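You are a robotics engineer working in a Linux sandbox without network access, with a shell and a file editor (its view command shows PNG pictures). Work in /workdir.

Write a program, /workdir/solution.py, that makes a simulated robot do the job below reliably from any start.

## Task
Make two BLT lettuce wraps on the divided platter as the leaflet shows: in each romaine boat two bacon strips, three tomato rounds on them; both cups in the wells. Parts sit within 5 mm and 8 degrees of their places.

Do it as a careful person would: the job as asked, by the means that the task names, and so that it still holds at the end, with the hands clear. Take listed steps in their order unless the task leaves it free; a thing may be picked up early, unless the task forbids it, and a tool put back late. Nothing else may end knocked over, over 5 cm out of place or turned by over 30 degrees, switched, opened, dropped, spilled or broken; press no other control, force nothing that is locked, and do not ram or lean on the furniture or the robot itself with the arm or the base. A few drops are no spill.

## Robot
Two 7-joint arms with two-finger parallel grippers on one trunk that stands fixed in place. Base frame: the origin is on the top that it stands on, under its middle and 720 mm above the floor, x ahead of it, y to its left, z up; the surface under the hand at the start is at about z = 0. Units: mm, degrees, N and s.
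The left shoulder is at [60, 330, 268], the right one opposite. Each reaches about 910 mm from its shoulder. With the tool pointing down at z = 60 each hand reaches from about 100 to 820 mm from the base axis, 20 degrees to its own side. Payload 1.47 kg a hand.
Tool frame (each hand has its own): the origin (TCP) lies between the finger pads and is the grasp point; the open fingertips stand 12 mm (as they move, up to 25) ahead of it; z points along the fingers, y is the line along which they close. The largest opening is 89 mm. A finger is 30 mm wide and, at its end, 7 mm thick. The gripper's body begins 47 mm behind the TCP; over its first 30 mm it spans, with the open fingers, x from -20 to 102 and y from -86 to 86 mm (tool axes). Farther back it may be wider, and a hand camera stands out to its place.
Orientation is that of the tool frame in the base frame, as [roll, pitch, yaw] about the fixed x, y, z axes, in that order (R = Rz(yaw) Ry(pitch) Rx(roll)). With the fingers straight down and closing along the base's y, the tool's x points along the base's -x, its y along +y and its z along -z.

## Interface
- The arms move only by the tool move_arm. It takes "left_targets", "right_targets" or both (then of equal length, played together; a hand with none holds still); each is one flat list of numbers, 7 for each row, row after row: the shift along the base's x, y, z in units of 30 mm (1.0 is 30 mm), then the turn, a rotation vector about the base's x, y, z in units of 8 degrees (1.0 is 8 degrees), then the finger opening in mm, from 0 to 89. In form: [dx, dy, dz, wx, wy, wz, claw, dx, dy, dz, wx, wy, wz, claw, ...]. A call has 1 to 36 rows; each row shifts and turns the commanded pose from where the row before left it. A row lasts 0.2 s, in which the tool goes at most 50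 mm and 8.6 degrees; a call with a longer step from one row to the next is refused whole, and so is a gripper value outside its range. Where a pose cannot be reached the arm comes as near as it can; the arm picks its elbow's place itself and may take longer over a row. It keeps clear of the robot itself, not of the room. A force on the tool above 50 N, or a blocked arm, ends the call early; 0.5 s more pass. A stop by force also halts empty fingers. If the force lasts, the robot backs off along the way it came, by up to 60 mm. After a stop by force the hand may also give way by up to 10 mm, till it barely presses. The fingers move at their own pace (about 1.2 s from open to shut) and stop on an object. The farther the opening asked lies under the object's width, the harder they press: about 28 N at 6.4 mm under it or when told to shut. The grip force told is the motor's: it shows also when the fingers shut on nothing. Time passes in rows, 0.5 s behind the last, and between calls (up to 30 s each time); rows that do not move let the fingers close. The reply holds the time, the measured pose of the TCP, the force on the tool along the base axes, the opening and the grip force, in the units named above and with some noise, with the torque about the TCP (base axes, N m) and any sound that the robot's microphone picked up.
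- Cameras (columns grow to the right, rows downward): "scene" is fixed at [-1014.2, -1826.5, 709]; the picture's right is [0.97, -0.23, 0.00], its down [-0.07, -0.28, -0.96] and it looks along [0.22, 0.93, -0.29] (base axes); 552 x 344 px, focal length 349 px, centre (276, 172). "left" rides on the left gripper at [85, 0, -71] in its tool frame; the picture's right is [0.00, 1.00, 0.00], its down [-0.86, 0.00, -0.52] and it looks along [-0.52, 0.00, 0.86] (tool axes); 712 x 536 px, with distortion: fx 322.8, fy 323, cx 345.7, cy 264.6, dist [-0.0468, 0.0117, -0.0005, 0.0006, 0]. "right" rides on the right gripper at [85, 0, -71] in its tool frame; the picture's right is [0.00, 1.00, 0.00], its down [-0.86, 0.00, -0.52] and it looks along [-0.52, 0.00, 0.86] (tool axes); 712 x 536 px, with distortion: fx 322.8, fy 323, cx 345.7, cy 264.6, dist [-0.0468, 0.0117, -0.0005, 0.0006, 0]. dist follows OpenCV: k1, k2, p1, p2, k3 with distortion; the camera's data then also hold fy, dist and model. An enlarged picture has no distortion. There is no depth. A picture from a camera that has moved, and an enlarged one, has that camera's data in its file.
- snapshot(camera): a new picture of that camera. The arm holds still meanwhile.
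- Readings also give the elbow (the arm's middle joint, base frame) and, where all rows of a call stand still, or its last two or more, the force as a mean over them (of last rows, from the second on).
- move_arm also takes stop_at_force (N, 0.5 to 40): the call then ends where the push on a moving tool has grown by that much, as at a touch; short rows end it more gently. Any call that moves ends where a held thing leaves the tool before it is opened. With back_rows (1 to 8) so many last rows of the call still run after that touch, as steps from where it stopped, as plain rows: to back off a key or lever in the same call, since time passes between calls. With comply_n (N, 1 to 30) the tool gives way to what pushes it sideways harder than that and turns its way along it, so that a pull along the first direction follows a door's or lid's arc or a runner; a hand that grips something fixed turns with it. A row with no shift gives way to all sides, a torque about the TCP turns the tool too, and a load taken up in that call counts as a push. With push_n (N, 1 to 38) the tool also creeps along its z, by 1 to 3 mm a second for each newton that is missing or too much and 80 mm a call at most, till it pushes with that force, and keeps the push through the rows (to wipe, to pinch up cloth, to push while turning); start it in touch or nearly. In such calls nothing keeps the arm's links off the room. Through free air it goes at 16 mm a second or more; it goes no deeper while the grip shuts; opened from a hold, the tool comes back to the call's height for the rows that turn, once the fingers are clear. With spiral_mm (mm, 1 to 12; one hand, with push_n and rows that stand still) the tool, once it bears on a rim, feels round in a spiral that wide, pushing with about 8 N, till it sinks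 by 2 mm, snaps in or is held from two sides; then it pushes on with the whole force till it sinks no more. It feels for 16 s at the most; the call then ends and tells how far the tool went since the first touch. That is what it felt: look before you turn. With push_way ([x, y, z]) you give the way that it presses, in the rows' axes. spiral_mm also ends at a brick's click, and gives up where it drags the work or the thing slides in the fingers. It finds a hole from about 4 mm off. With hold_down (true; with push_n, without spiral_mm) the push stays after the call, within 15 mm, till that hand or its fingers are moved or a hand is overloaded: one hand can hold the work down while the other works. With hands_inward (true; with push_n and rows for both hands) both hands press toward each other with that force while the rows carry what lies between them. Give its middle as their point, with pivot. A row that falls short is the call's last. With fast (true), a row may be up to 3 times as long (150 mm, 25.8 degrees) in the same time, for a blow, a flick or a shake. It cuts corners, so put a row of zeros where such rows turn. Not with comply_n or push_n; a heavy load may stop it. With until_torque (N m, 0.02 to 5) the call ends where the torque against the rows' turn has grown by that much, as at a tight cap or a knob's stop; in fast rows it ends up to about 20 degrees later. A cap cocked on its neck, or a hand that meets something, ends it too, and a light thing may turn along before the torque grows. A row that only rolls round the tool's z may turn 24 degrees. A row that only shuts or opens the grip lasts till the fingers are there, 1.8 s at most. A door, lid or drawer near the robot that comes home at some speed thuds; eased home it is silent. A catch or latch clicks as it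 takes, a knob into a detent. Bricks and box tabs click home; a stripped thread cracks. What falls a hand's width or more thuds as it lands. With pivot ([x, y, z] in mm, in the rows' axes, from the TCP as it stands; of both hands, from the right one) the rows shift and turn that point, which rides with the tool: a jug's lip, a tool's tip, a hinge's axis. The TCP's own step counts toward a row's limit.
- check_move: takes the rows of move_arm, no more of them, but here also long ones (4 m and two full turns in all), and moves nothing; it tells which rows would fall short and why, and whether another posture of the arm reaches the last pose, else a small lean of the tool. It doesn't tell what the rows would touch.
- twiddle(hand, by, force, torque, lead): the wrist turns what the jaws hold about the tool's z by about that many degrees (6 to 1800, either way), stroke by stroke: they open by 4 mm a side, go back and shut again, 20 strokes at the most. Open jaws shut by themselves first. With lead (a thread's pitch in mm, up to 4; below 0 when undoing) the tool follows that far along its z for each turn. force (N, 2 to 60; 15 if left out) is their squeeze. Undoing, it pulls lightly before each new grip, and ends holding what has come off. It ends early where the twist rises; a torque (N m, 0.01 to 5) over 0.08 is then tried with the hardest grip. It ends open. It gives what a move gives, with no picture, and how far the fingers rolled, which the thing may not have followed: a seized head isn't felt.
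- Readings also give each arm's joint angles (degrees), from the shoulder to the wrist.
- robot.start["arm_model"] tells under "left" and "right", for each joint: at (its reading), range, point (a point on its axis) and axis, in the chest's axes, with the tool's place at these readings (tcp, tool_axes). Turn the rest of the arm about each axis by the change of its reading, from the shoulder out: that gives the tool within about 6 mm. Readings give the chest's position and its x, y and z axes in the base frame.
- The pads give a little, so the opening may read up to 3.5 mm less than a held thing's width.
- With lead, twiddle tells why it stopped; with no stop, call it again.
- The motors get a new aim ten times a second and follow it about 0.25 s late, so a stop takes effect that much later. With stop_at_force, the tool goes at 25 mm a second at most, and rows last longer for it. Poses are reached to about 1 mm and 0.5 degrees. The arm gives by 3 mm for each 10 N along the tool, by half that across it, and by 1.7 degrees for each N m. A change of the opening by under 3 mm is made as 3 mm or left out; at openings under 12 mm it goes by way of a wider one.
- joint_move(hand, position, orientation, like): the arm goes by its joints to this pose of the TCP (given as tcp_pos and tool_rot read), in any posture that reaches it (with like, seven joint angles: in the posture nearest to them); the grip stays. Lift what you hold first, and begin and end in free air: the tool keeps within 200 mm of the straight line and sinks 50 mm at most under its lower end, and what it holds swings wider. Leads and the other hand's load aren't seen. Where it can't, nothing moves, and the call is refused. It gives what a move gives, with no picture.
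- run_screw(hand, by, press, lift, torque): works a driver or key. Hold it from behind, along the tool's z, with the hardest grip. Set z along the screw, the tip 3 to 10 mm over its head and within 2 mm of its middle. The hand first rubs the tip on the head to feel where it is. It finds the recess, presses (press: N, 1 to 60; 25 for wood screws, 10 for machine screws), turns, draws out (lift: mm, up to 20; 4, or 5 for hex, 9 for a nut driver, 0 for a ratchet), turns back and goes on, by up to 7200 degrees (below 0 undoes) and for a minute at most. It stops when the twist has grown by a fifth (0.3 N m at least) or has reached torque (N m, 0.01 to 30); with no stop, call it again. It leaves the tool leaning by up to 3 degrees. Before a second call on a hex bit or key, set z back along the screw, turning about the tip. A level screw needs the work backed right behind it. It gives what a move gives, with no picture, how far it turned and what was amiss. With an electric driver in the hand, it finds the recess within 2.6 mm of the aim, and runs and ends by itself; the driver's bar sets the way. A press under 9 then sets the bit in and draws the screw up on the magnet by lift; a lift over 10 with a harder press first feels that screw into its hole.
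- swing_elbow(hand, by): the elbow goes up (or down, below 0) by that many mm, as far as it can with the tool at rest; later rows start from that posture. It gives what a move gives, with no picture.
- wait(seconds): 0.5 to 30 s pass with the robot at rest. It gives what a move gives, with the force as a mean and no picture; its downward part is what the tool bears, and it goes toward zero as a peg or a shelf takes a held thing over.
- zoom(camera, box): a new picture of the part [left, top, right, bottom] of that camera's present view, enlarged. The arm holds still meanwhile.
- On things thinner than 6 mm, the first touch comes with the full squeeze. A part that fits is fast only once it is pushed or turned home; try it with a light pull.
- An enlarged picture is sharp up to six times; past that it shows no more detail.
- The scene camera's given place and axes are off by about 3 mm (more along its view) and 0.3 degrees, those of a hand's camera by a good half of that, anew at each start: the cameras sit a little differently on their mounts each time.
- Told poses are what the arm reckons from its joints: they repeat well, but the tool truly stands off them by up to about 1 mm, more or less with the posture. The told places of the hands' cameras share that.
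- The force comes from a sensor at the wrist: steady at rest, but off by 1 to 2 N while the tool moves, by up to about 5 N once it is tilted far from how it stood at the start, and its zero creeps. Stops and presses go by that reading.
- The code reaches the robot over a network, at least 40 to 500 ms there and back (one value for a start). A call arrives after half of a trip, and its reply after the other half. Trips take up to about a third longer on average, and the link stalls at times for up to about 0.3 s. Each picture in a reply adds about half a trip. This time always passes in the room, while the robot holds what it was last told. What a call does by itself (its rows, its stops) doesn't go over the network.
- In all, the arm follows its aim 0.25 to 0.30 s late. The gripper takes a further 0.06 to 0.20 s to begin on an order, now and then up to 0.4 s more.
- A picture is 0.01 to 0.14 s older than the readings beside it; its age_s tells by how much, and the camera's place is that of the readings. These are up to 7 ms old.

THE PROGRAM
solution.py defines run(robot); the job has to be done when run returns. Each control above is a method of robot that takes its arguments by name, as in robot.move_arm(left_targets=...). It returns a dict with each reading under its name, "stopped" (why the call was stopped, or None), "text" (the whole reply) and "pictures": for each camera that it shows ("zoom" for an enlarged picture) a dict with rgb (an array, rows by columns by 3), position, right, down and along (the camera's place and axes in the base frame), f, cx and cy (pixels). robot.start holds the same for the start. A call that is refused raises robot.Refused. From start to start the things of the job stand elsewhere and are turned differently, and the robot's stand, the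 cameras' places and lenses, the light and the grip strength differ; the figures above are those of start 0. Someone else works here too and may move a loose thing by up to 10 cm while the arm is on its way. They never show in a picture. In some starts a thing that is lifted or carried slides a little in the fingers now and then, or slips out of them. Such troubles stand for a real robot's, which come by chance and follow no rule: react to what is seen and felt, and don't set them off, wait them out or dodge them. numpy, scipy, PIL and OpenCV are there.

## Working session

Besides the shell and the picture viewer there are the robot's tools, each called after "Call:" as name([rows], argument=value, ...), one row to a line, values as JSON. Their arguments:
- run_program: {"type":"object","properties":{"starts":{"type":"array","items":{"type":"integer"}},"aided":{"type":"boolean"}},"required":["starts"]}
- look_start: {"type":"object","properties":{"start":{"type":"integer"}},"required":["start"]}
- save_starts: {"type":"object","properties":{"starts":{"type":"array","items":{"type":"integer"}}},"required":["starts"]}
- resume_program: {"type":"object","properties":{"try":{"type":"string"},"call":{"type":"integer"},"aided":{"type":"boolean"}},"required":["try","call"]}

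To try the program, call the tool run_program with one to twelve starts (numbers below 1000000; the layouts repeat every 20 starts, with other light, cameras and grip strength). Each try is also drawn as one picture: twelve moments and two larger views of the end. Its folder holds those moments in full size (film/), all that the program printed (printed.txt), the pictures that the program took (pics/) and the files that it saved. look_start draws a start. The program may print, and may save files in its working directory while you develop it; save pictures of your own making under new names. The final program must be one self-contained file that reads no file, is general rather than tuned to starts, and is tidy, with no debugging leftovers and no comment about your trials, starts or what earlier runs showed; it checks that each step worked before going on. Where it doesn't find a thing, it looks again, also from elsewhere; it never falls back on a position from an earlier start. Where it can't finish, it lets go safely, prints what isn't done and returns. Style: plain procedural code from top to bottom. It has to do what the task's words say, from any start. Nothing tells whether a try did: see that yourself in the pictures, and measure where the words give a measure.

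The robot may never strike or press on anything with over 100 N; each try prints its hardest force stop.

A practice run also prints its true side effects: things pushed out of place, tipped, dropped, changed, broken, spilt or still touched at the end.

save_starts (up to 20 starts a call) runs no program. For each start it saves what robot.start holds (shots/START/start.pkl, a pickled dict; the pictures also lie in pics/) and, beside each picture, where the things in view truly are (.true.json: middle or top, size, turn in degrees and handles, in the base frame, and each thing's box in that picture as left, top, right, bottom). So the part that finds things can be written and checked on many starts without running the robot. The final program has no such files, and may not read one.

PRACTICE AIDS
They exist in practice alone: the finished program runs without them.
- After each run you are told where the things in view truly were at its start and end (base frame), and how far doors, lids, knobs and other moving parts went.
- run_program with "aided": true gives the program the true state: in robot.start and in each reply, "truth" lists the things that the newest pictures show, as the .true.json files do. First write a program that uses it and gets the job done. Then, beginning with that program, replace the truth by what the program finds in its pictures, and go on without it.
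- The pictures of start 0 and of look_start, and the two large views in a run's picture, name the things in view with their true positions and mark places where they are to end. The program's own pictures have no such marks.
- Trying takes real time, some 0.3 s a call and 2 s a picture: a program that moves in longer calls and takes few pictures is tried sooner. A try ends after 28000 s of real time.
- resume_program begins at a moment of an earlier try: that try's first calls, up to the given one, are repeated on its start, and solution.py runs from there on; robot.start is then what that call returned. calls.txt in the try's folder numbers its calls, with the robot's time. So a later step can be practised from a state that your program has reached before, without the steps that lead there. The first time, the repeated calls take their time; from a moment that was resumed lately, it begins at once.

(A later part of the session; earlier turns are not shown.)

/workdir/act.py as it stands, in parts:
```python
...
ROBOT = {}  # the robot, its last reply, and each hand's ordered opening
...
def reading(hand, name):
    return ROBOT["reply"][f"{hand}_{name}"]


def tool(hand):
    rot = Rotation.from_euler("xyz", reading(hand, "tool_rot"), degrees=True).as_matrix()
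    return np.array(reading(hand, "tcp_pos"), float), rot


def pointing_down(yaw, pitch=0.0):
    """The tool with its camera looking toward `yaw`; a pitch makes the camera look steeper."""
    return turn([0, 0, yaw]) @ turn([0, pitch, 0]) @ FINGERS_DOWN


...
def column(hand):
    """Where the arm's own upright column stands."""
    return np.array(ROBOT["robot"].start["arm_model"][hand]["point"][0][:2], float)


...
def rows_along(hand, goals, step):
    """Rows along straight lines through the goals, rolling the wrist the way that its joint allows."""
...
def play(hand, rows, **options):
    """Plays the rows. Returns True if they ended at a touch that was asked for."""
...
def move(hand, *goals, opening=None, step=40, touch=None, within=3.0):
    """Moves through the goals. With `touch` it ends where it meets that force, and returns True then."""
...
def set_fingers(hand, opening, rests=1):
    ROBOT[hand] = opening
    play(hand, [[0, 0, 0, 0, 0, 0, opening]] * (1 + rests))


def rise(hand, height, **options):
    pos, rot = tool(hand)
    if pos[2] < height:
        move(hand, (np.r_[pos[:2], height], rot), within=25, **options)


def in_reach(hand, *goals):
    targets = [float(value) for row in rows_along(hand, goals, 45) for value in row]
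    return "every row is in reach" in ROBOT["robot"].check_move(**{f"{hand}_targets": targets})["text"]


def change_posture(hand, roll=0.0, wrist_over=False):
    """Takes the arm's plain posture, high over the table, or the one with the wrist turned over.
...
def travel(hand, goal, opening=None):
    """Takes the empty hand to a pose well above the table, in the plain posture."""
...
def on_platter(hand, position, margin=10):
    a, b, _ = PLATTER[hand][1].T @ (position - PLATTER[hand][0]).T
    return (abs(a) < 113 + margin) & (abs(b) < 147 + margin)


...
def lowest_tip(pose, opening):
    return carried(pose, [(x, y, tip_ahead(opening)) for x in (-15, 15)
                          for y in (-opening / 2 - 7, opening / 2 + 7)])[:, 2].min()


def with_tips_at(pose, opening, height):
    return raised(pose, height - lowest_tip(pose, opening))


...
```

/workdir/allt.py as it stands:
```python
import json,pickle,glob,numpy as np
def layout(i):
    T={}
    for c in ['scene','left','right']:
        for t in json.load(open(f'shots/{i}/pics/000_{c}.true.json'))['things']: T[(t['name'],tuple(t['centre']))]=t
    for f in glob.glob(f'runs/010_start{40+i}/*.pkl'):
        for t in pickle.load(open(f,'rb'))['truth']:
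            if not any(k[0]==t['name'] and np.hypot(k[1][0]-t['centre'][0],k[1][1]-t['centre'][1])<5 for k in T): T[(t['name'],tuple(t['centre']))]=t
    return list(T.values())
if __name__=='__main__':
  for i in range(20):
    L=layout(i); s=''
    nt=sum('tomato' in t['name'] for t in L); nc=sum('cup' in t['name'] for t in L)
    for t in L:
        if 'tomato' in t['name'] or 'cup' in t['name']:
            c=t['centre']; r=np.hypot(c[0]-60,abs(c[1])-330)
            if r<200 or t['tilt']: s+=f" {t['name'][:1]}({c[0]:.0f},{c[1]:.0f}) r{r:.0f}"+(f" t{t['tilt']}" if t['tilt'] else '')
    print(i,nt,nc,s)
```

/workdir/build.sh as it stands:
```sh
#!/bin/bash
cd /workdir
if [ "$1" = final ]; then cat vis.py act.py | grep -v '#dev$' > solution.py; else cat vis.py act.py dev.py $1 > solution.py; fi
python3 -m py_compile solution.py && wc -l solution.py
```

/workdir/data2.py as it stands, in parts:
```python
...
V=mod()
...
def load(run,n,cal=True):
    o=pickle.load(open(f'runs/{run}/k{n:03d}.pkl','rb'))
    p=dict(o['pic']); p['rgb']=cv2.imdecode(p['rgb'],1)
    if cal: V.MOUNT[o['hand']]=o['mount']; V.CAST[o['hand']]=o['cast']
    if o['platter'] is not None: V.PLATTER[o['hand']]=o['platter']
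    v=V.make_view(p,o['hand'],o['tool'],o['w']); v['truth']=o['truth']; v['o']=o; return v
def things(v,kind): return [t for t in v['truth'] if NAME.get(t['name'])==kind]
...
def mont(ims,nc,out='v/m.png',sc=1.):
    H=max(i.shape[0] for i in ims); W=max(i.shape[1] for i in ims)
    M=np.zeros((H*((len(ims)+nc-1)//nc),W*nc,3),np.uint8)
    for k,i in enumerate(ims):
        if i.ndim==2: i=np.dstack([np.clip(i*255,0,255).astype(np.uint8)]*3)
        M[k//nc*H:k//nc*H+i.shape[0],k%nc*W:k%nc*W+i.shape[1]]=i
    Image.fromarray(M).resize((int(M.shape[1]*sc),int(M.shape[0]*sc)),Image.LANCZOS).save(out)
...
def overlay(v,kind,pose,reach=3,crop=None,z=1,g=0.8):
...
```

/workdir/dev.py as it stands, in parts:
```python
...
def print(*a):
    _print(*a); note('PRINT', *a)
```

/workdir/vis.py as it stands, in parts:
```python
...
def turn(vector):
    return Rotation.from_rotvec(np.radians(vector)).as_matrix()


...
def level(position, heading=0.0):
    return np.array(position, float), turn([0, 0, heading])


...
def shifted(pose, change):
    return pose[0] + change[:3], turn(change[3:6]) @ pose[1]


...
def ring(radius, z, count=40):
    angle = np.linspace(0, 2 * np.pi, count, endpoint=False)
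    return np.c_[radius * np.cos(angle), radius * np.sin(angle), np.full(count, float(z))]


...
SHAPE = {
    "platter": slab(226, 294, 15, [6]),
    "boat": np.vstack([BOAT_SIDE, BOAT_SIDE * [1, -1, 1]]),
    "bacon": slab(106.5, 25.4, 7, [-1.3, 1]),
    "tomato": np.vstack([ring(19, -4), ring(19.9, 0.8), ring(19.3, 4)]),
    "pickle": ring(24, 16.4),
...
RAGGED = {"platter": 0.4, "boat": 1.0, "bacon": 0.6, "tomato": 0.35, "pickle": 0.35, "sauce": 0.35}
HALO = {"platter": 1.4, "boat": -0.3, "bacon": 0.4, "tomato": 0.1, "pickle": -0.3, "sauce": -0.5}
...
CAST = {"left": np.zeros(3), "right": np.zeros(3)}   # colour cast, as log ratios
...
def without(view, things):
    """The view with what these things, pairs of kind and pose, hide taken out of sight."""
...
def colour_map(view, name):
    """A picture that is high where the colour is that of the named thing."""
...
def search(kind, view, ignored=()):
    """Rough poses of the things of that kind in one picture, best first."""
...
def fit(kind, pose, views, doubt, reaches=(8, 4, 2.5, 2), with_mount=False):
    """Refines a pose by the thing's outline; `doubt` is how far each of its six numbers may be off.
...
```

```bash
cd /workdir; cat > exd.py <<'E'

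def run(robot):
    ROBOT.update(robot=robot, reply=robot.start, left=89, right=89)
    h='right'
    def out(*a): open('log.txt','a').write(' '.join(map(str,a))+'\n')
    def state(y):
        move(h,(np.array([350.,y,150]),pointing_down(180,10)),within=30)
        T=robot.snapshot(camera=h)['truth']
        T=[t for t in T if abs(t['centre'][1]-y)<45 and t['name'][:4] in('roma','cris')]
        T.sort(key=lambda t:(t['name'],round(t['centre'][1]/20) if t['name'][0]=='c' else t['centre'][0]))
        out('   ',' | '.join('%s %s y%d t%d'%(t['name'][:5],[int(c) for c in t['centre']],t['yaw'],t['tilt']) for t in T))
        return T
    def drag(c,top,d,mode,spin=0,yaw=180):
        g=(np.array([c[0],c[1],0.]),pointing_down(yaw))
        move(h,with_tips_at(g,0,60),opening=0); set_fingers(h,0)
        move(h,with_tips_at(g,0,top+5),step=15)
        t=move(h,with_tips_at(g,0,top-4),step=1,touch=2)
        z=lowest_tip(tool(h),0); f=robot.wait(seconds=0.6)['right_force']
        p=tool(h); goal=(p[0]+[*d,0],turn([0,0,spin])@p[1])
        rows=rows_along(h,[goal],1.5)
        try: play(h,rows,**({'push_n':mode} if mode else {}))
        except Setback as e: out('SB',e)
        out('drag',c,d,'spin',spin,'mode',mode,'touch',t,'%.1f'%z,f,'->',reading(h,'force'),'%.1f'%lowest_tip(tool(h),0),np.round(tool(h)[0]-p[0],1))
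        rise(h,70,step=10)
    T=state(-146)
    for d,mode,spin in (((10,0),0,0),((-10,0),2,0),((-10,0),3,0),((10,0),1,0)):
        s=[t for t in T if t['name'][0]=='c'][0]
        drag([s['centre'][0],s['centre'][1]+3],13,d,mode,spin); T=state(-146)
    T=state(46)
    for d,mode in (((0,8),0),((0,-8),2),((0,-8),1),((0,8),3)):
        s=[t for t in T if 'tomato' in t['name']][1]
        drag(s['centre'][:2],21,d,mode); T=state(46)
E
./build.sh exd.py
```

```text
1020 solution.py
```

Call:
resume_program(try="019_start52", call=243, aided=true)

```text
start 52: the program ran to its end; ended at 488 s after 76 calls; force stops 0; side effects: none; picture: runs/021_start52/film.png
truly, at the start (base frame, mm): romaine boat middle [397.0, 374.0, 21.0], turned 92.0 degrees; crisp bacon strip middle [385.0, -331.0, 18.0], turned -9.0 degrees; crisp bacon strip middle [446.0, -341.0, 18.0], turned -9.0 degrees; roma tomato round middle [328.0, -265.0, 12.0], turned 3.0 degrees; roma tomato round middle [320.0, -355.0, 12.0], turned -99.0 degrees; roma tomato round middle [304.0, -478.0, 12.0], turned 146.0 degrees; romaine boat middle [441.0, 264.0, 21.0], turned -89.0 degrees; crisp bacon strip middle [362.0, -469.0, 18.0], turned -9.0 degrees; crisp bacon strip middle [423.0, -479.0, 18.0], turned -9.0 degrees; roma tomato round middle [227.0, -443.0, 12.0], turned -143.0 degrees; roma tomato round middle [259.0, -308.0, 12.0], turned -99.0 degrees; roma tomato round middle [247.0, -379.0, 12.0], turned -99.0 degrees; special sauce cup middle [248.0, 298.0, 25.0], turned -90.0 degrees; pickle cup middle [248.0, 173.0, 25.0], turned -90.0 degrees; green prep board middle [350.0, 265.0, 4.0], turned -90.0 degrees; divided platter middle [335.0, -50.0, 7.0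], turned -90.0 degrees
truly, at the end (base frame, mm): romaine boat middle [334.0, 45.0, 19.0], turned -91.0 degrees; crisp bacon strip middle [338.0, 60.0, 11.0], turned -91.0 degrees; crisp bacon strip middle [338.0, 31.0, 11.0], turned 90.0 degrees; roma tomato round middle [294.0, 45.0, 17.0], turned 11.0 degrees; roma tomato round middle [338.0, 40.0, 17.0], turned -108.0 degrees; roma tomato round middle [304.0, -478.0, 12.0], turned 146.0 degrees; romaine boat middle [328.0, -147.0, 19.0], turned -91.0 degrees; crisp bacon strip middle [331.0, -132.0, 11.0], turned -90.0 degrees; crisp bacon strip middle [331.0, -160.0, 11.0], turned -90.0 degrees; roma tomato round middle [227.0, -443.0, 12.0], turned -143.0 degrees; roma tomato round middle [379.0, 44.0, 17.0], turned -101.0 degrees; roma tomato round middle [247.0, -379.0, 12.0], turned -99.0 degrees; special sauce cup middle [248.0, 298.0, 25.0], turned -90.0 degrees; pickle cup middle [248.0, 173.0, 25.0], turned -90.0 degrees; divided platter middle [335.0, -50.0, 7.0], turned -90.0 degrees; green prep board middle [350.0, 265.0, 4.0], turned -90.0 degrees
```

```bash
cd /workdir; cat runs/021_start52/log.txt
```

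```text
    crisp [339, -161, 11] y-90 t0 | crisp [340, -131, 11] y-90 t0 | romai [336, -146, 19] y-91 t0
drag [339.0, -158.0] (10, 0) spin 0 mode 0 touch True 12.9 [0.5, -0.5, 0.3] -> [0.2, -0.2, -0.1] 13.1 [8.6 0.4 0.2]
    crisp [341, -161, 11] y-90 t0 | crisp [341, -131, 11] y-90 t0 | romai [337, -146, 19] y-91 t0
drag [341.0, -158.0] (-10, 0) spin 0 mode 2 touch True 12.8 [0.4, -0.4, 0.4] -> [1.7, -0.3, 2.9] 12.7 [-9.   0.1 -0.1]
    crisp [332, -161, 11] y-90 t0 | crisp [339, -131, 11] y-90 t0 | romai [335, -146, 19] y-91 t0
drag [332.0, -158.0] (-10, 0) spin 0 mode 3 touch True 13.0 [0.2, -0.4, 0.6] -> [1.6, 0.8, 3.0] 12.7 [-9.8  0.  -0.2]
    crisp [323, -161, 11] y-90 t0 | crisp [331, -132, 11] y-90 t0 | romai [328, -147, 19] y-91 t0
drag [323.0, -158.0] (10, 0) spin 0 mode 1 touch True 12.9 [0.3, -0.3, 0.5] -> [-1.0, -0.9, 3.8] 12.8 [ 9.1  0.1 -0.1]
    crisp [331, -160, 11] y-90 t0 | crisp [331, -132, 11] y-90 t0 | romai [328, -147, 19] y-91 t0
    crisp [337, 31, 11] y90 t0 | crisp [338, 61, 11] y-91 t0 | roma  [294, 45, 17] y12 t0 | roma  [337, 46, 17] y-108 t0 | roma  [379, 44, 17] y-101 t0 | romai [334, 46, 19] y-91 t0
drag [337.0, 46.0] (0, 8) spin 0 mode 0 touch True 20.6 [0.3, -0.1, 0.0] -> [0.2, -0.1, -0.4] 21.0 [0.2 7.9 0.4]
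    crisp [337, 31, 11] y90 t0 | crisp [338, 61, 11] y-91 t0 | roma  [294, 45, 17] y12 t0 | roma  [337, 47, 17] y-108 t0 | roma  [379, 44, 17] y-101 t0 | romai [334, 46, 19] y-91 t0
drag [337.0, 47.0] (0, -8) spin 0 mode 2 touch True 20.6 [0.3, 0.0, 0.3] -> [0.4, 0.9, 2.3] 20.0 [ 0.2 -7.6 -0.7]
    crisp [337, 31, 11] y90 t0 | crisp [338, 60, 11] y-91 t0 | roma  [294, 45, 17] y12 t0 | roma  [337, 39, 17] y-108 t0 | roma  [379, 44, 17] y-101 t0 | romai [334, 46, 19] y-91 t0
drag [337.0, 39.0] (0, -8) spin 0 mode 1 touch True 20.2 [0.2, 0.2, 0.7] -> [0.3, 1.0, 1.4] 20.4 [ 0.  -7.6  0.2]
    crisp [337, 30, 11] y90 t0 | crisp [338, 60, 11] y-91 t0 | roma  [294, 45, 17] y12 t0 | roma  [338, 33, 17] y-108 t0 | roma  [379, 44, 17] y-101 t0 | romai [334, 45, 19] y-91 t0
drag [338.0, 33.0] (0, 8) spin 0 mode 3 touch True 20.4 [-0.1, -0.3, 0.3] -> [0.1, -1.4, 2.7] 19.4 [ 0.3  7.3 -1. ]
    crisp [338, 31, 11] y90 t0 | crisp [338, 60, 11] y-91 t0 | roma  [294, 45, 17] y11 t0 | roma  [338, 40, 17] y-108 t0 | roma  [379, 44, 17] y-101 t0 | romai [334, 45, 19] y-91 t0
```

```bash
cd /workdir
cat > exl.py <<'E'

def run(robot):
    ROBOT.update(robot=robot, reply=robot.start, left=89, right=89)
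    h='right'
    def out(*a): open('log.txt','a').write(' '.join(map(str,a))+'\n')
    travel(h,(np.array([300.,-420,250]),pointing_down(180)),opening=49)
    az=-8
    u=turn([0,0,az])[:,0]
    def pose(r,z,lean,roll): return np.r_[column(h)+u[:2]*r,z], turn(turn([0,0,az])[:,1]*lean)@pointing_down(az+180+roll)
    for roll in (10,-25,40,70):
        change_posture(h,roll,wrist_over=True)
        move(h,pose(200,130,0,roll),within=99)
        for r in (135,125,115,105,95):
            res=[]
            for lean in range(0,41,4):
                a=pose(r+35,90,lean,roll); g=pose(r,42,lean,roll)
                if in_reach(h,a,g): break
            for l in (lean,lean+4):
                a=pose(r+35,90,l,roll); g=pose(r,42,l,roll)
                move(h,a,within=999); e1=np.linalg.norm(tool(h)[0]-a[0])
                move(h,g,step=8,within=999); e2=np.linalg.norm(tool(h)[0]-g[0]); j=np.round(reading(h,'joint angles')).astype(int).tolist()
                move(h,a,step=15,within=999); e3=np.linalg.norm(tool(h)[0]-a[0])
                res.append('lean %d err %.1f %.1f %.1f %s'%(l,e1,e2,e3,j))
            out(roll,r,*res)
        move(h,pose(200,130,0,roll),within=999)
E
./build.sh exl.py
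```

```text
1013 solution.py
```

Call:
resume_program(try="019_start52", call=243, aided=true)

```text
start 52: the program crashed; ended at 453 s after 63 calls; force stops 0; side effects: none; picture: runs/022_start52/film.png
truly, at the start (base frame, mm): romaine boat middle [397.0, 374.0, 21.0], turned 92.0 degrees; crisp bacon strip middle [385.0, -331.0, 18.0], turned -9.0 degrees; crisp bacon strip middle [446.0, -341.0, 18.0], turned -9.0 degrees; roma tomato round middle [328.0, -265.0, 12.0], turned 3.0 degrees; roma tomato round middle [320.0, -355.0, 12.0], turned -99.0 degrees; roma tomato round middle [304.0, -478.0, 12.0], turned 146.0 degrees; romaine boat middle [441.0, 264.0, 21.0], turned -89.0 degrees; crisp bacon strip middle [362.0, -469.0, 18.0], turned -9.0 degrees; crisp bacon strip middle [423.0, -479.0, 18.0], turned -9.0 degrees; roma tomato round middle [227.0, -443.0, 12.0], turned -143.0 degrees; roma tomato round middle [259.0, -308.0, 12.0], turned -99.0 degrees; roma tomato round middle [247.0, -379.0, 12.0], turned -99.0 degrees; special sauce cup middle [248.0, 298.0, 25.0], turned -90.0 degrees; pickle cup middle [248.0, 173.0, 25.0], turned -90.0 degrees; green prep board middle [350.0, 265.0, 4.0], turned -90.0 degrees; divided platter middle [335.0, -50.0, 7.0], turned -90.0 degrees
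truly, at the end (base frame, mm): romaine boat middle [334.0, 46.0, 19.0], turned -91.0 degrees; roma tomato round middle [304.0, -478.0, 12.0], turned 146.0 degrees; romaine boat middle [336.0, -146.0, 19.0], turned -91.0 degrees; crisp bacon strip middle [340.0, -131.0, 11.0], turned -90.0 degrees; crisp bacon strip middle [339.0, -161.0, 11.0], turned -90.0 degrees; roma tomato round middle [227.0, -443.0, 12.0], turned -143.0 degrees; roma tomato round middle [247.0, -379.0, 12.0], turned -99.0 degrees; special sauce cup middle [248.0, 298.0, 25.0], turned -90.0 degrees; pickle cup middle [248.0, 173.0, 25.0], turned -90.0 degrees; bacon rack board middle [342.0, -395.0, 8.0], turned -99.0 degrees; green prep board middle [350.0, 265.0, 4.0], turned -90.0 degrees; divided platter middle [335.0, -50.0, 7.0], turned -90.0 degrees
Traceback (most recent call last):
  File "solution.py", line 485, in change_posture
    ROBOT["reply"] = ROBOT["robot"].joint_move(hand=hand, position=spot.tolist(), orientation=angles.tolist(),
                     ~~~~~~~~~~~~~~~~~~~~~~~~~^^^^^^^^^^^^^^^^^^^^^^^^^^^^^^^^^^^^^^^^^^^^^^^^^^^^^^^^^^^^^^^^
Refused: it found no way there; nothing moved

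During handling of the above exception, another exception occurred:

Traceback (most recent call last):
  File "solution.py", line 999, in run
    change_posture(h,roll,wrist_over=True)
    ~~~~~~~~~~~~~~^^^^^^^^^^^^^^^^^^^^^^^^
  File "solution.py", line 488, in change_posture
    raise Setback(str(refusal))
<run_path>.Setback: it found no way there; nothing moved
```

```bash
cd /workdir; cat runs/022_start52/log.txt
```

```text
 386.8 #0 posture right True [65 -84 -46 142 -50 109 36]
 392.4 #0    -> [-48 -11 23 124 -175 -66 164]
10 135 lean 0 err 0.9 0.9 0.3 [-57, -16, 38, 167, -158, -27, 138] lean 4 err 0.2 0.3 1.0 [-67, -12, 51, 164, -162, -29, 145]
10 125 lean 4 err 1.1 0.9 0.7 [-60, -13, 43, 166, -163, -29, 145] lean 8 err 0.8 0.7 0.5 [-70, -8, 57, 162, -169, -31, 155]
10 115 lean 16 err 0.7 0.6 0.5 [-112, -21, 93, 159, -152, -39, 132] lean 20 err 0.5 0.9 0.8 [-120, -26, 101, 157, -149, -43, 128]
10 105 lean 20 err 0.8 1.9 0.8 [-117, -25, 98, 159, -150, -43, 129] lean 24 err 0.6 4.9 0.8 [-123, -29, 104, 155, -150, -47, 129]
10 95 lean 40 err 0.6 26.8 0.6 [-134, -43, 116, 144, -150, -63, 127] lean 44 err 0.3 27.9 0.6 [-137, -46, 120, 142, -150, -66, 128]
 452.5 #0 posture right True [-89 -29 59 126 -154 -72 136]
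```

```bash
cd /workdir
python3 - <<'E'
from allt import *
for i in range(20):
    L=layout(i)
    p=[t for t in L if 'platter' in t['name']]; l=[t for t in L if 'leaflet' in t['name']]
    if p and l: print(i,np.array(l[0]['centre'])-p[0]['centre'],l[0]['size'],l[0]['yaw'],l[0]['tilt'], 'far', sorted([(t['name'][:5],int(t['centre'][0]-p[0]['centre'][0]),int(t['centre'][1]-p[0]['centre'][1])) for t in L if t['name'][:4] in('roma','cris')],key=lambda x:-x[1])[:3])
E
```

```text
0 [277.  28. 126.] [420.0, 193.0, 265.0] -91.0 0 far [('crisp', 97, -248), ('crisp', 94, -388), ('romai', 65, 470)]
1 [270.   0. 126.] [420.0, 193.0, 265.0] -90.0 0 far [('romai', 107, 468), ('crisp', 104, -245), ('crisp', 104, -385)]
2 [274. -19. 126.] [420.0, 193.0, 265.0] -92.0 0 far [('crisp', 115, -379), ('crisp', 114, -240), ('romai', 75, 426)]
3 [270.   0. 126.] [420.0, 193.0, 265.0] -90.0 0 far [('crisp', 104, -245), ('crisp', 104, -385), ('romai', 49, 285)]
4 [264.   2. 126.] [420.0, 193.0, 265.0] -86.0 0 far [('crisp', 105, -376), ('crisp', 103, -236), ('romai', 83, 316)]
5 [269. -36. 126.] [420.0, 193.0, 265.0] -91.0 0 far [('crisp', 104, -245), ('crisp', 104, -385), ('romai', 76, 474)]
6 [269. -48. 126.] [420.0, 193.0, 265.0] -88.0 0 far [('romai', 124, 428), ('crisp', 96, -247), ('crisp', 94, -387)]
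7 [264. -66. 126.] [420.0, 193.0, 265.0] -89.0 0 far [('crisp', 104, -245), ('crisp', 104, -385), ('romai', 47, 409)]
8 [ 256. -114.  126.] [420.0, 193.0, 265.0] -91.0 0 far [('romai', 91, 474), ('crisp', 83, -272), ('crisp', 59, -410)]
10 [274.  -7. 126.] [420.0, 193.0, 265.0] -92.0 0 far [('crisp', 96, -287), ('crisp', 81, -427), ('romai', 63, 456)]
11 [271.  92. 126.] [420.0, 193.0, 265.0] -87.0 0 far [('crisp', 104, -245), ('crisp', 104, -385), ('crisp', 42, -245)]
12 [280.  -6. 126.] [420.0, 193.0, 265.0] -89.0 0 far [('crisp', 111, -291), ('romai', 106, 314), ('crisp', 88, -429)]
14 [273.  40. 126.] [420.0, 193.0, 265.0] -89.0 0 far [('crisp', 109, -408), ('crisp', 105, -268), ('romai', 47, 409)]
15 [270.   0. 126.] [420.0, 193.0, 265.0] -90.0 0 far [('crisp', 100, -248), ('crisp', 95, -387), ('romai', 47, 409)]
16 [276. -57. 126.] [420.0, 193.0, 265.0] -90.0 0 far [('crisp', 104, -245), ('crisp', 104, -385), ('romai', 88, 270)]
17 [275. -48. 126.] [420.0, 193.0, 265.0] -91.0 0 far [('romai', 110, 460), ('crisp', 104, -245), ('crisp', 104, -385)]
18 [268. -11. 126.] [420.0, 193.0, 265.0] -92.0 0 far [('romai', 123, 457), ('crisp', 109, -387), ('crisp', 106, -247)]
19 [275.  42. 126.] [420.0, 193.0, 265.0] -92.0 0 far [('crisp', 91, -255), ('crisp', 89, -395), ('romai', 47, 287)]
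```

```bash
cd /workdir; cat > t.py <<'E'
from data2 import *
import re
np.set_printoptions(precision=1,suppress=True)
for run in ('019_start52','019_start27','013_start7','019_start26','019_start32','019_start46'):
    for l in open(f'runs/{run}/log.txt'):
        if 'placed tomato' in l:
            n=int(re.search(r'#(\d+)',l).group(1)); v=load(run,n)
            T=[t for t in things(v,'tomato') if V.on_platter('right',np.array(t['centre'],float)) and t['centre'][2]<19]
            for t in T:
                p=V.level(t['centre']); g=V.shifted(p,np.r_[2,-1.5,0,0,0,0])
                a,qa=V.fit('tomato',g,[v],[5,5,.5,3,3,5])
                b,qb=V.fit('tomato',g,[V.without(v,[('tomato',V.level(o['centre'])) for o in T if o is not t])],[5,5,.5,3,3,5])
                print(run,n,t['centre'],(a[0]-p[0])[:2],'%.2f'%qa,(b[0]-p[0])[:2],'%.2f'%qb)
E
python3 t.py
```

```text
019_start52 58 [337.0, 46.0, 17.0] [-0.6 -0.6] 0.94 [-0.6 -0.6] 0.94
019_start52 68 [294.0, 45.0, 17.0] [ 0.3 -0. ] 0.94 [ 0.3 -0. ] 0.98
019_start52 68 [337.0, 46.0, 17.0] [-0.6 -0.2] 0.79 [-0.5 -0.1] 0.86
019_start52 75 [294.0, 45.0, 17.0] [-0.  -0.4] 0.90 [-0.1 -0.3] 0.96
019_start52 75 [337.0, 46.0, 17.0] [-1.1 -0.6] 0.85 [-1.1 -0.6] 0.98
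019_start52 75 [379.0, 44.0, 17.0] [-1.3  0.5] 0.76 [-1.5  0.5] 0.91
019_start52 85 [294.0, 45.0, 17.0] [ 0.2 -0.6] 0.94 [ 0.1 -0.5] 0.97
019_start52 85 [337.0, 46.0, 17.0] [-1.2 -0.9] 0.81 [-1.  -0.8] 0.89
019_start52 85 [339.0, -146.0, 17.0] [-0.3 -0.2] 0.88 [-0.3 -0.2] 0.88
019_start52 85 [379.0, 44.0, 17.0] [-1.4  0.4] 0.79 [-1.3  0.3] 0.81
019_start52 92 [294.0, 45.0, 17.0] [-0.1 -0.1] 0.89 [-0. -0.] 0.97
019_start52 92 [337.0, 46.0, 17.0] [-1.3 -0.3] 0.85 [-1.  -0.3] 0.92
019_start52 92 [339.0, -146.0, 17.0] [-0.2  0.4] 0.81 [-0.1  0.3] 0.86
019_start52 92 [297.0, -146.0, 17.0] [0.8 0.2] 0.97 [1.1 0.2] 0.96
019_start52 92 [379.0, 44.0, 17.0] [-1.4  0.8] 0.81 [-1.4  0.8] 0.80
019_start52 103 [294.0, 45.0, 17.0] [ 0.7 -0.7] 0.91 [ 0.6 -0.7] 0.95
019_start52 103 [337.0, 46.0, 17.0] [-0.8 -1.1] 0.79 [-0.5 -1. ] 0.89
019_start52 103 [339.0, -146.0, 17.0] [-0. -0.] 0.78 [ 0. -0.] 1.00
019_start52 103 [297.0, -146.0, 17.0] [ 1.2 -0.2] 0.93 [ 1.5 -0.3] 0.94
019_start52 103 [379.0, 44.0, 17.0] [-1.3  0.7] 0.71 [-1.2  0.7] 0.75
019_start52 103 [381.0, -147.0, 17.0] [-0.7  0.3] 0.86 [-0.7  0.3] 0.93
019_start27 68 [337.0, 145.0, 17.0] [-0.2 -0.9] 1.00 [-0.2 -0.9] 1.00
019_start27 78 [337.0, 145.0, 17.0] [-0.5 -0.8] 0.89 [-0.5 -0.8] 0.95
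019_start27 78 [294.0, 145.0, 17.0] [ 1.3 -1.3] 0.88 [ 1.4 -1.3] 0.91
019_start27 97 [337.0, 145.0, 17.0] [-0.1 -1.2] 0.78 [-0.1 -1.3] 0.98
019_start27 97 [294.0, 145.0, 17.0] [ 1.5 -1.2] 0.89 [ 2.  -1.4] 0.91
019_start27 97 [379.0, 144.0, 17.0] [-4.2  0.2] 0.64 [-3.9  0.1] 0.57
013_start7 74 [338.0, 146.0, 17.0] [-0.2 -0.9] 0.76 [-0.2 -0.9] 0.76
013_start7 84 [338.0, 146.0, 17.0] [0.4 0.4] 0.75 [0.4 0.4] 0.77
013_start7 84 [295.0, 146.0, 17.0] [1.1 0.7] 1.00 [1.4 0.6] 1.00
013_start7 91 [338.0, 146.0, 17.0] [-0.3 -0.7] 0.81 [-0.3 -0.7] 0.95
013_start7 91 [295.0, 146.0, 17.0] [ 0.6 -0.2] 0.93 [ 0.8 -0.3] 0.96
013_start7 91 [380.0, 146.0, 17.0] [-0.5 -0.4] 0.62 [-0.6 -0.3] 0.71
013_start7 92 [338.0, 146.0, 17.0] [ 0.1 -0.5] 0.96 [ 0.1 -0.5] 1.00
013_start7 92 [295.0, 146.0, 17.0] [ 0.6 -0. ] 0.97 [ 0.9 -0. ] 1.00
013_start7 92 [380.0, 146.0, 17.0] [-0.1 -0.3] 0.90 [-0.2 -0.4] 0.92
013_start7 102 [338.0, 146.0, 17.0] [-0.4 -0.1] 0.93 [-0.2 -0.1] 0.98
013_start7 102 [295.0, 146.0, 17.0] [0.8 0. ] 0.82 [0.9 0. ] 0.90
013_start7 102 [380.0, 146.0, 17.0] [-0.1 -0.3] 0.82 [-0.1 -0.3] 0.76
013_start7 102 [339.0, -46.0, 17.0] [-0.4 -0.4] 0.69 [-0.4 -0.4] 0.69
```

```bash
cd /workdir; cat > t.py <<'E'
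from data2 import *
ims=[]
for run,n,c in (('019_start52',75,[379,44,17]),('019_start52',103,[297,-146,17]),('013_start7',102,[339,-46,17]),('019_start27',78,[294,145,17])):
    v=load(run,n); p=V.level(c)
    ims.append(overlay(v,'tomato',p,2.5,crop=200,z=5))
    w=dict(v); w['rgb']=np.dstack([np.clip(V.colour_map(v,'tomato')/1.3*255,0,255).astype(np.uint8)]*3)
    ims.append(overlay(w,'tomato',p,2.5,crop=200,z=5,g=1))
mont(ims,4)
E
python3 t.py
```

```text
(no output)
```

View /workdir/v/m.png

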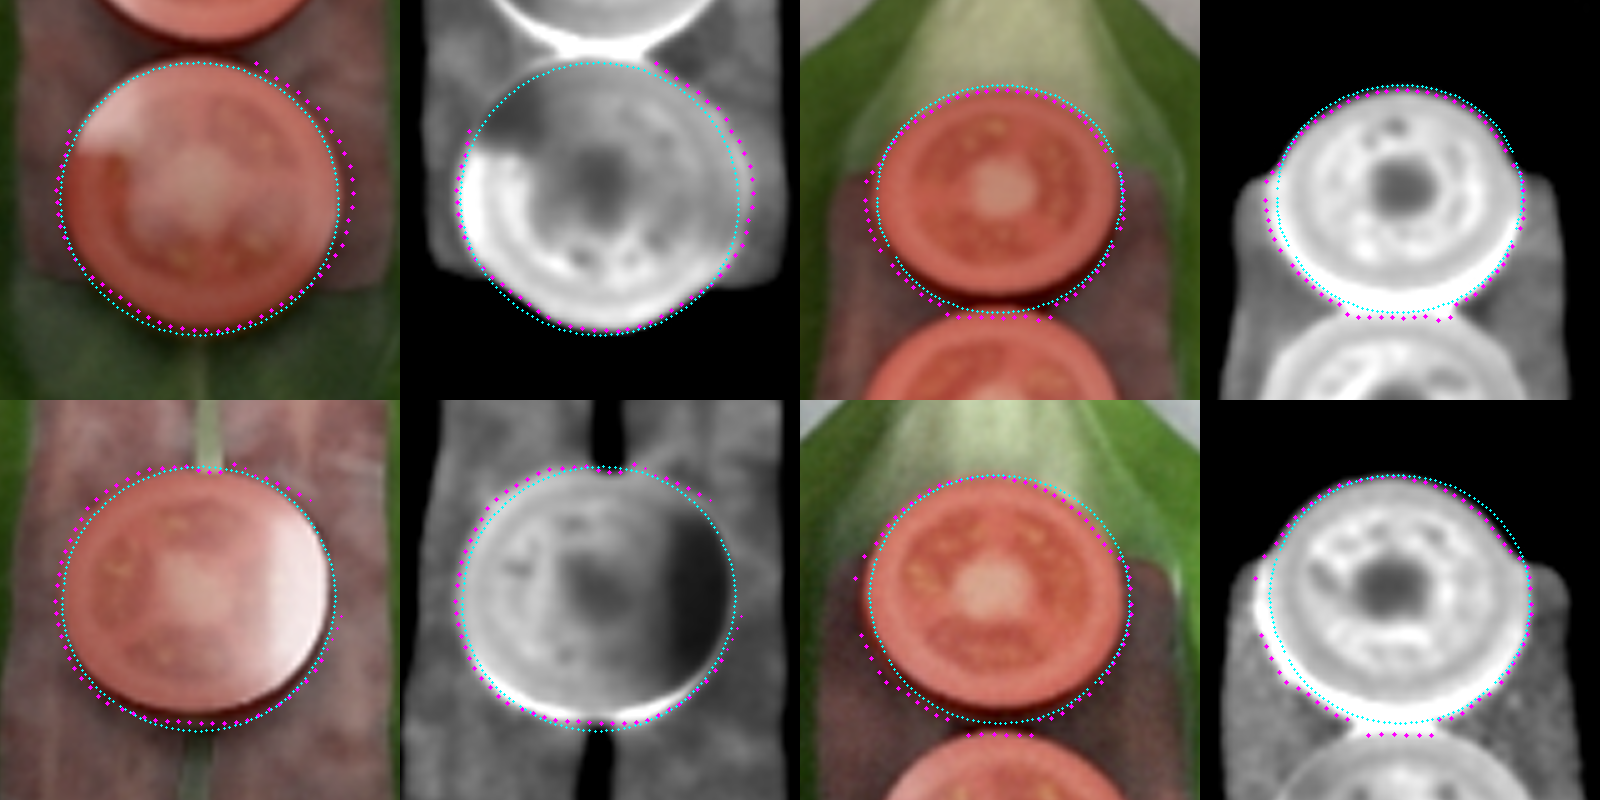

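```bash
cd /workdir; cat > t.py <<'E'
from data2 import *
import re
np.set_printoptions(precision=1,suppress=True)
V.SHAPE['top']=V.ring(19.5,4); V.RAGGED['top']=0.35; V.HALO['top']=0
cases=[]
for run in ('019_start52','019_start27','013_start7'):
    for l in open(f'runs/{run}/log.txt'):
        if 'placed tomato' in l:
            n=int(re.search(r'#(\d+)',l).group(1)); v=load(run,n)
            T=[t for t in things(v,'tomato') if V.on_platter('right',np.array(t['centre'],float)) and t['centre'][2]<19 and not(run=='019_start27' and t['centre'][0]>370)]
            cases.append((run,n,T))
for w in (0,0.3,0.6,1.0):
    E={-1:[],0:[],1:[]};Q=[]
    for run,n,T in cases:
        v=load(run,n); r,g,b=np.moveaxis(v['log']-V.CAST['right'].astype(np.float32),2,0)
        v['maps']['top']=(r+w*(r-g)).astype(np.float32)
        for t in T:
            p=V.level(t['centre']); g0=V.shifted(p,np.r_[2,-1.5,0,0,0,0])
            a,qa=V.fit('top',g0,[v],[5,5,.5,3,3,5])
            E[round((t['centre'][0]-338)/42)].append((a[0]-p[0])[:2]); Q.append(qa)
    print(w,[(np.mean(E[k],0),np.std(E[k],0),abs(np.array(E[k])).max().round(1)) for k in E],np.min(Q),np.mean(Q))
E
python3 t.py
```

```text
0 [(array([ 0. , -0.3]), array([0.7, 0.5]), np.float64(1.2)), (array([-0.2, -0.5]), array([0.4, 0.4]), np.float64(1.2)), (array([ 0.2, -0.2]), array([0.5, 0.4]), np.float64(0.8))] 0.7361111111111112 0.953584995251662
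0.3 [(array([ 0.4, -0.3]), array([0.6, 0.5]), np.float64(1.3)), (array([-0.1, -0.5]), array([0.5, 0.4]), np.float64(1.3)), (array([ 0.3, -0.3]), array([0.5, 0.4]), np.float64(0.9))] 0.8611111111111112 0.9852801519468185
0.6 [(array([ 0.7, -0.5]), array([0.7, 0.7]), np.float64(2.0)), (array([-0. , -0.5]), array([0.5, 0.5]), np.float64(1.5)), (array([ 0.3, -0.3]), array([0.5, 0.4]), np.float64(0.9))] 0.8301886792452831 0.9724977154222438
1.0 [(array([ 1.1, -0.8]), array([0.5, 0.9]), np.float64(2.6)), (array([ 0.1, -0.7]), array([0.5, 0.6]), np.float64(1.8)), (array([ 0.3, -0.4]), array([0.5, 0.4]), np.float64(1.0))] 0.8611111111111112 0.9654289630704724
```

```bash
cd /workdir; cat runs/01[239]_start*/log.txt | grep seen | awk '{gsub(/[\[\]]/,""); if ($5>470) print}' | cut -c1-100 | head -20; echo; cat runs/01[239]_start*/log.txt | grep seen | awk '{gsub(/[\[\]]/,""); printf "%s %.1f\n",$4,$10}' | sort | uniq -c; cat runs/01[39]_start*/log.txt | grep follow | awk '{printf "%.1f\n",$4}' | sort | uniq -c
```

```text
  73.5 #16 PRINT boat: the boat isn't where it was seen; trying again
 224.8 #43   seen bacon 608.2 26.0 14.8 h79 t1 0.36 False
 293.4 #57   seen tomato 506.6 -185.7 12.3 h-0 t2 0.36 False
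 293.4 #57   seen tomato 509.2 -22.7 12.0 h0 t1 0.26 False
 293.4 #57   seen tomato 507.0 -77.7 12.3 h0 t4 0.26 False
 331.6 #64   seen tomato 507.6 -186.2 12.2 h-0 t1 0.39 False
 331.6 #64   seen tomato 508.2 -78.0 12.3 h0 t4 0.26 False
 363.8 #71   seen tomato 507.6 -186.1 12.2 h-0 t1 0.36 False
 363.8 #71   seen tomato 507.9 -78.0 12.3 h0 t4 0.26 False
 363.8 #71   seen tomato 510.1 -24.3 12.2 h0 t0 0.20 False
 403.1 #75   seen tomato 507.3 -186.4 12.2 h-0 t1 0.39 False
 403.1 #75   seen tomato 507.7 -78.3 12.3 h0 t4 0.25 False
 441.6 #79   seen tomato 507.3 -186.0 12.2 h-0 t1 0.36 False
 441.6 #79   seen tomato 507.6 -77.6 12.3 h0 t4 0.25 False
 460.4 #82   seen tomato 513.7 -180.0 12.3 h-0 t3 0.29 False
 460.4 #82   seen tomato 506.6 -108.3 11.9 h0 t3 0.26 False
 492.1 #89   seen tomato 507.3 -186.4 12.2 h0 t1 0.38 False
 492.1 #89   seen tomato 507.8 -78.2 12.3 h0 t4 0.26 False
 525.6 #92   seen tomato 512.9 -184.7 12.3 h0 t4 0.31 False
 525.6 #92   seen tomato 506.2 -110.2 11.9 h0 t3 0.24 False

      3 bacon 0.2
     13 bacon 0.3
      3 bacon 0.4
     11 bacon 0.5
      2 bacon 0.6
      5 bacon 0.8
     40 bacon 0.9
    108 bacon 1.0
      2 boat 0.6
      2 boat 0.7
     11 boat 0.8
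     31 boat 0.9
      2 boat: 0.0
      1 pickle 1.0
      1 sauce 0.1
      7 sauce 0.2
      8 sauce 0.3
      2 sauce 0.4
      1 sauce 0.5
      2 sauce 1.0
     29 tomato 0.1
     91 tomato 0.2
    108 tomato 0.3
     34 tomato 0.4
      6 tomato 0.5
      3 tomato 0.6
      1 tomato 0.7
      1 tomato 0.9
    199 tomato 1.0
      7 0.0
      4 0.6
      3 0.7
      3 0.8
      8 0.9
     88 1.0
```

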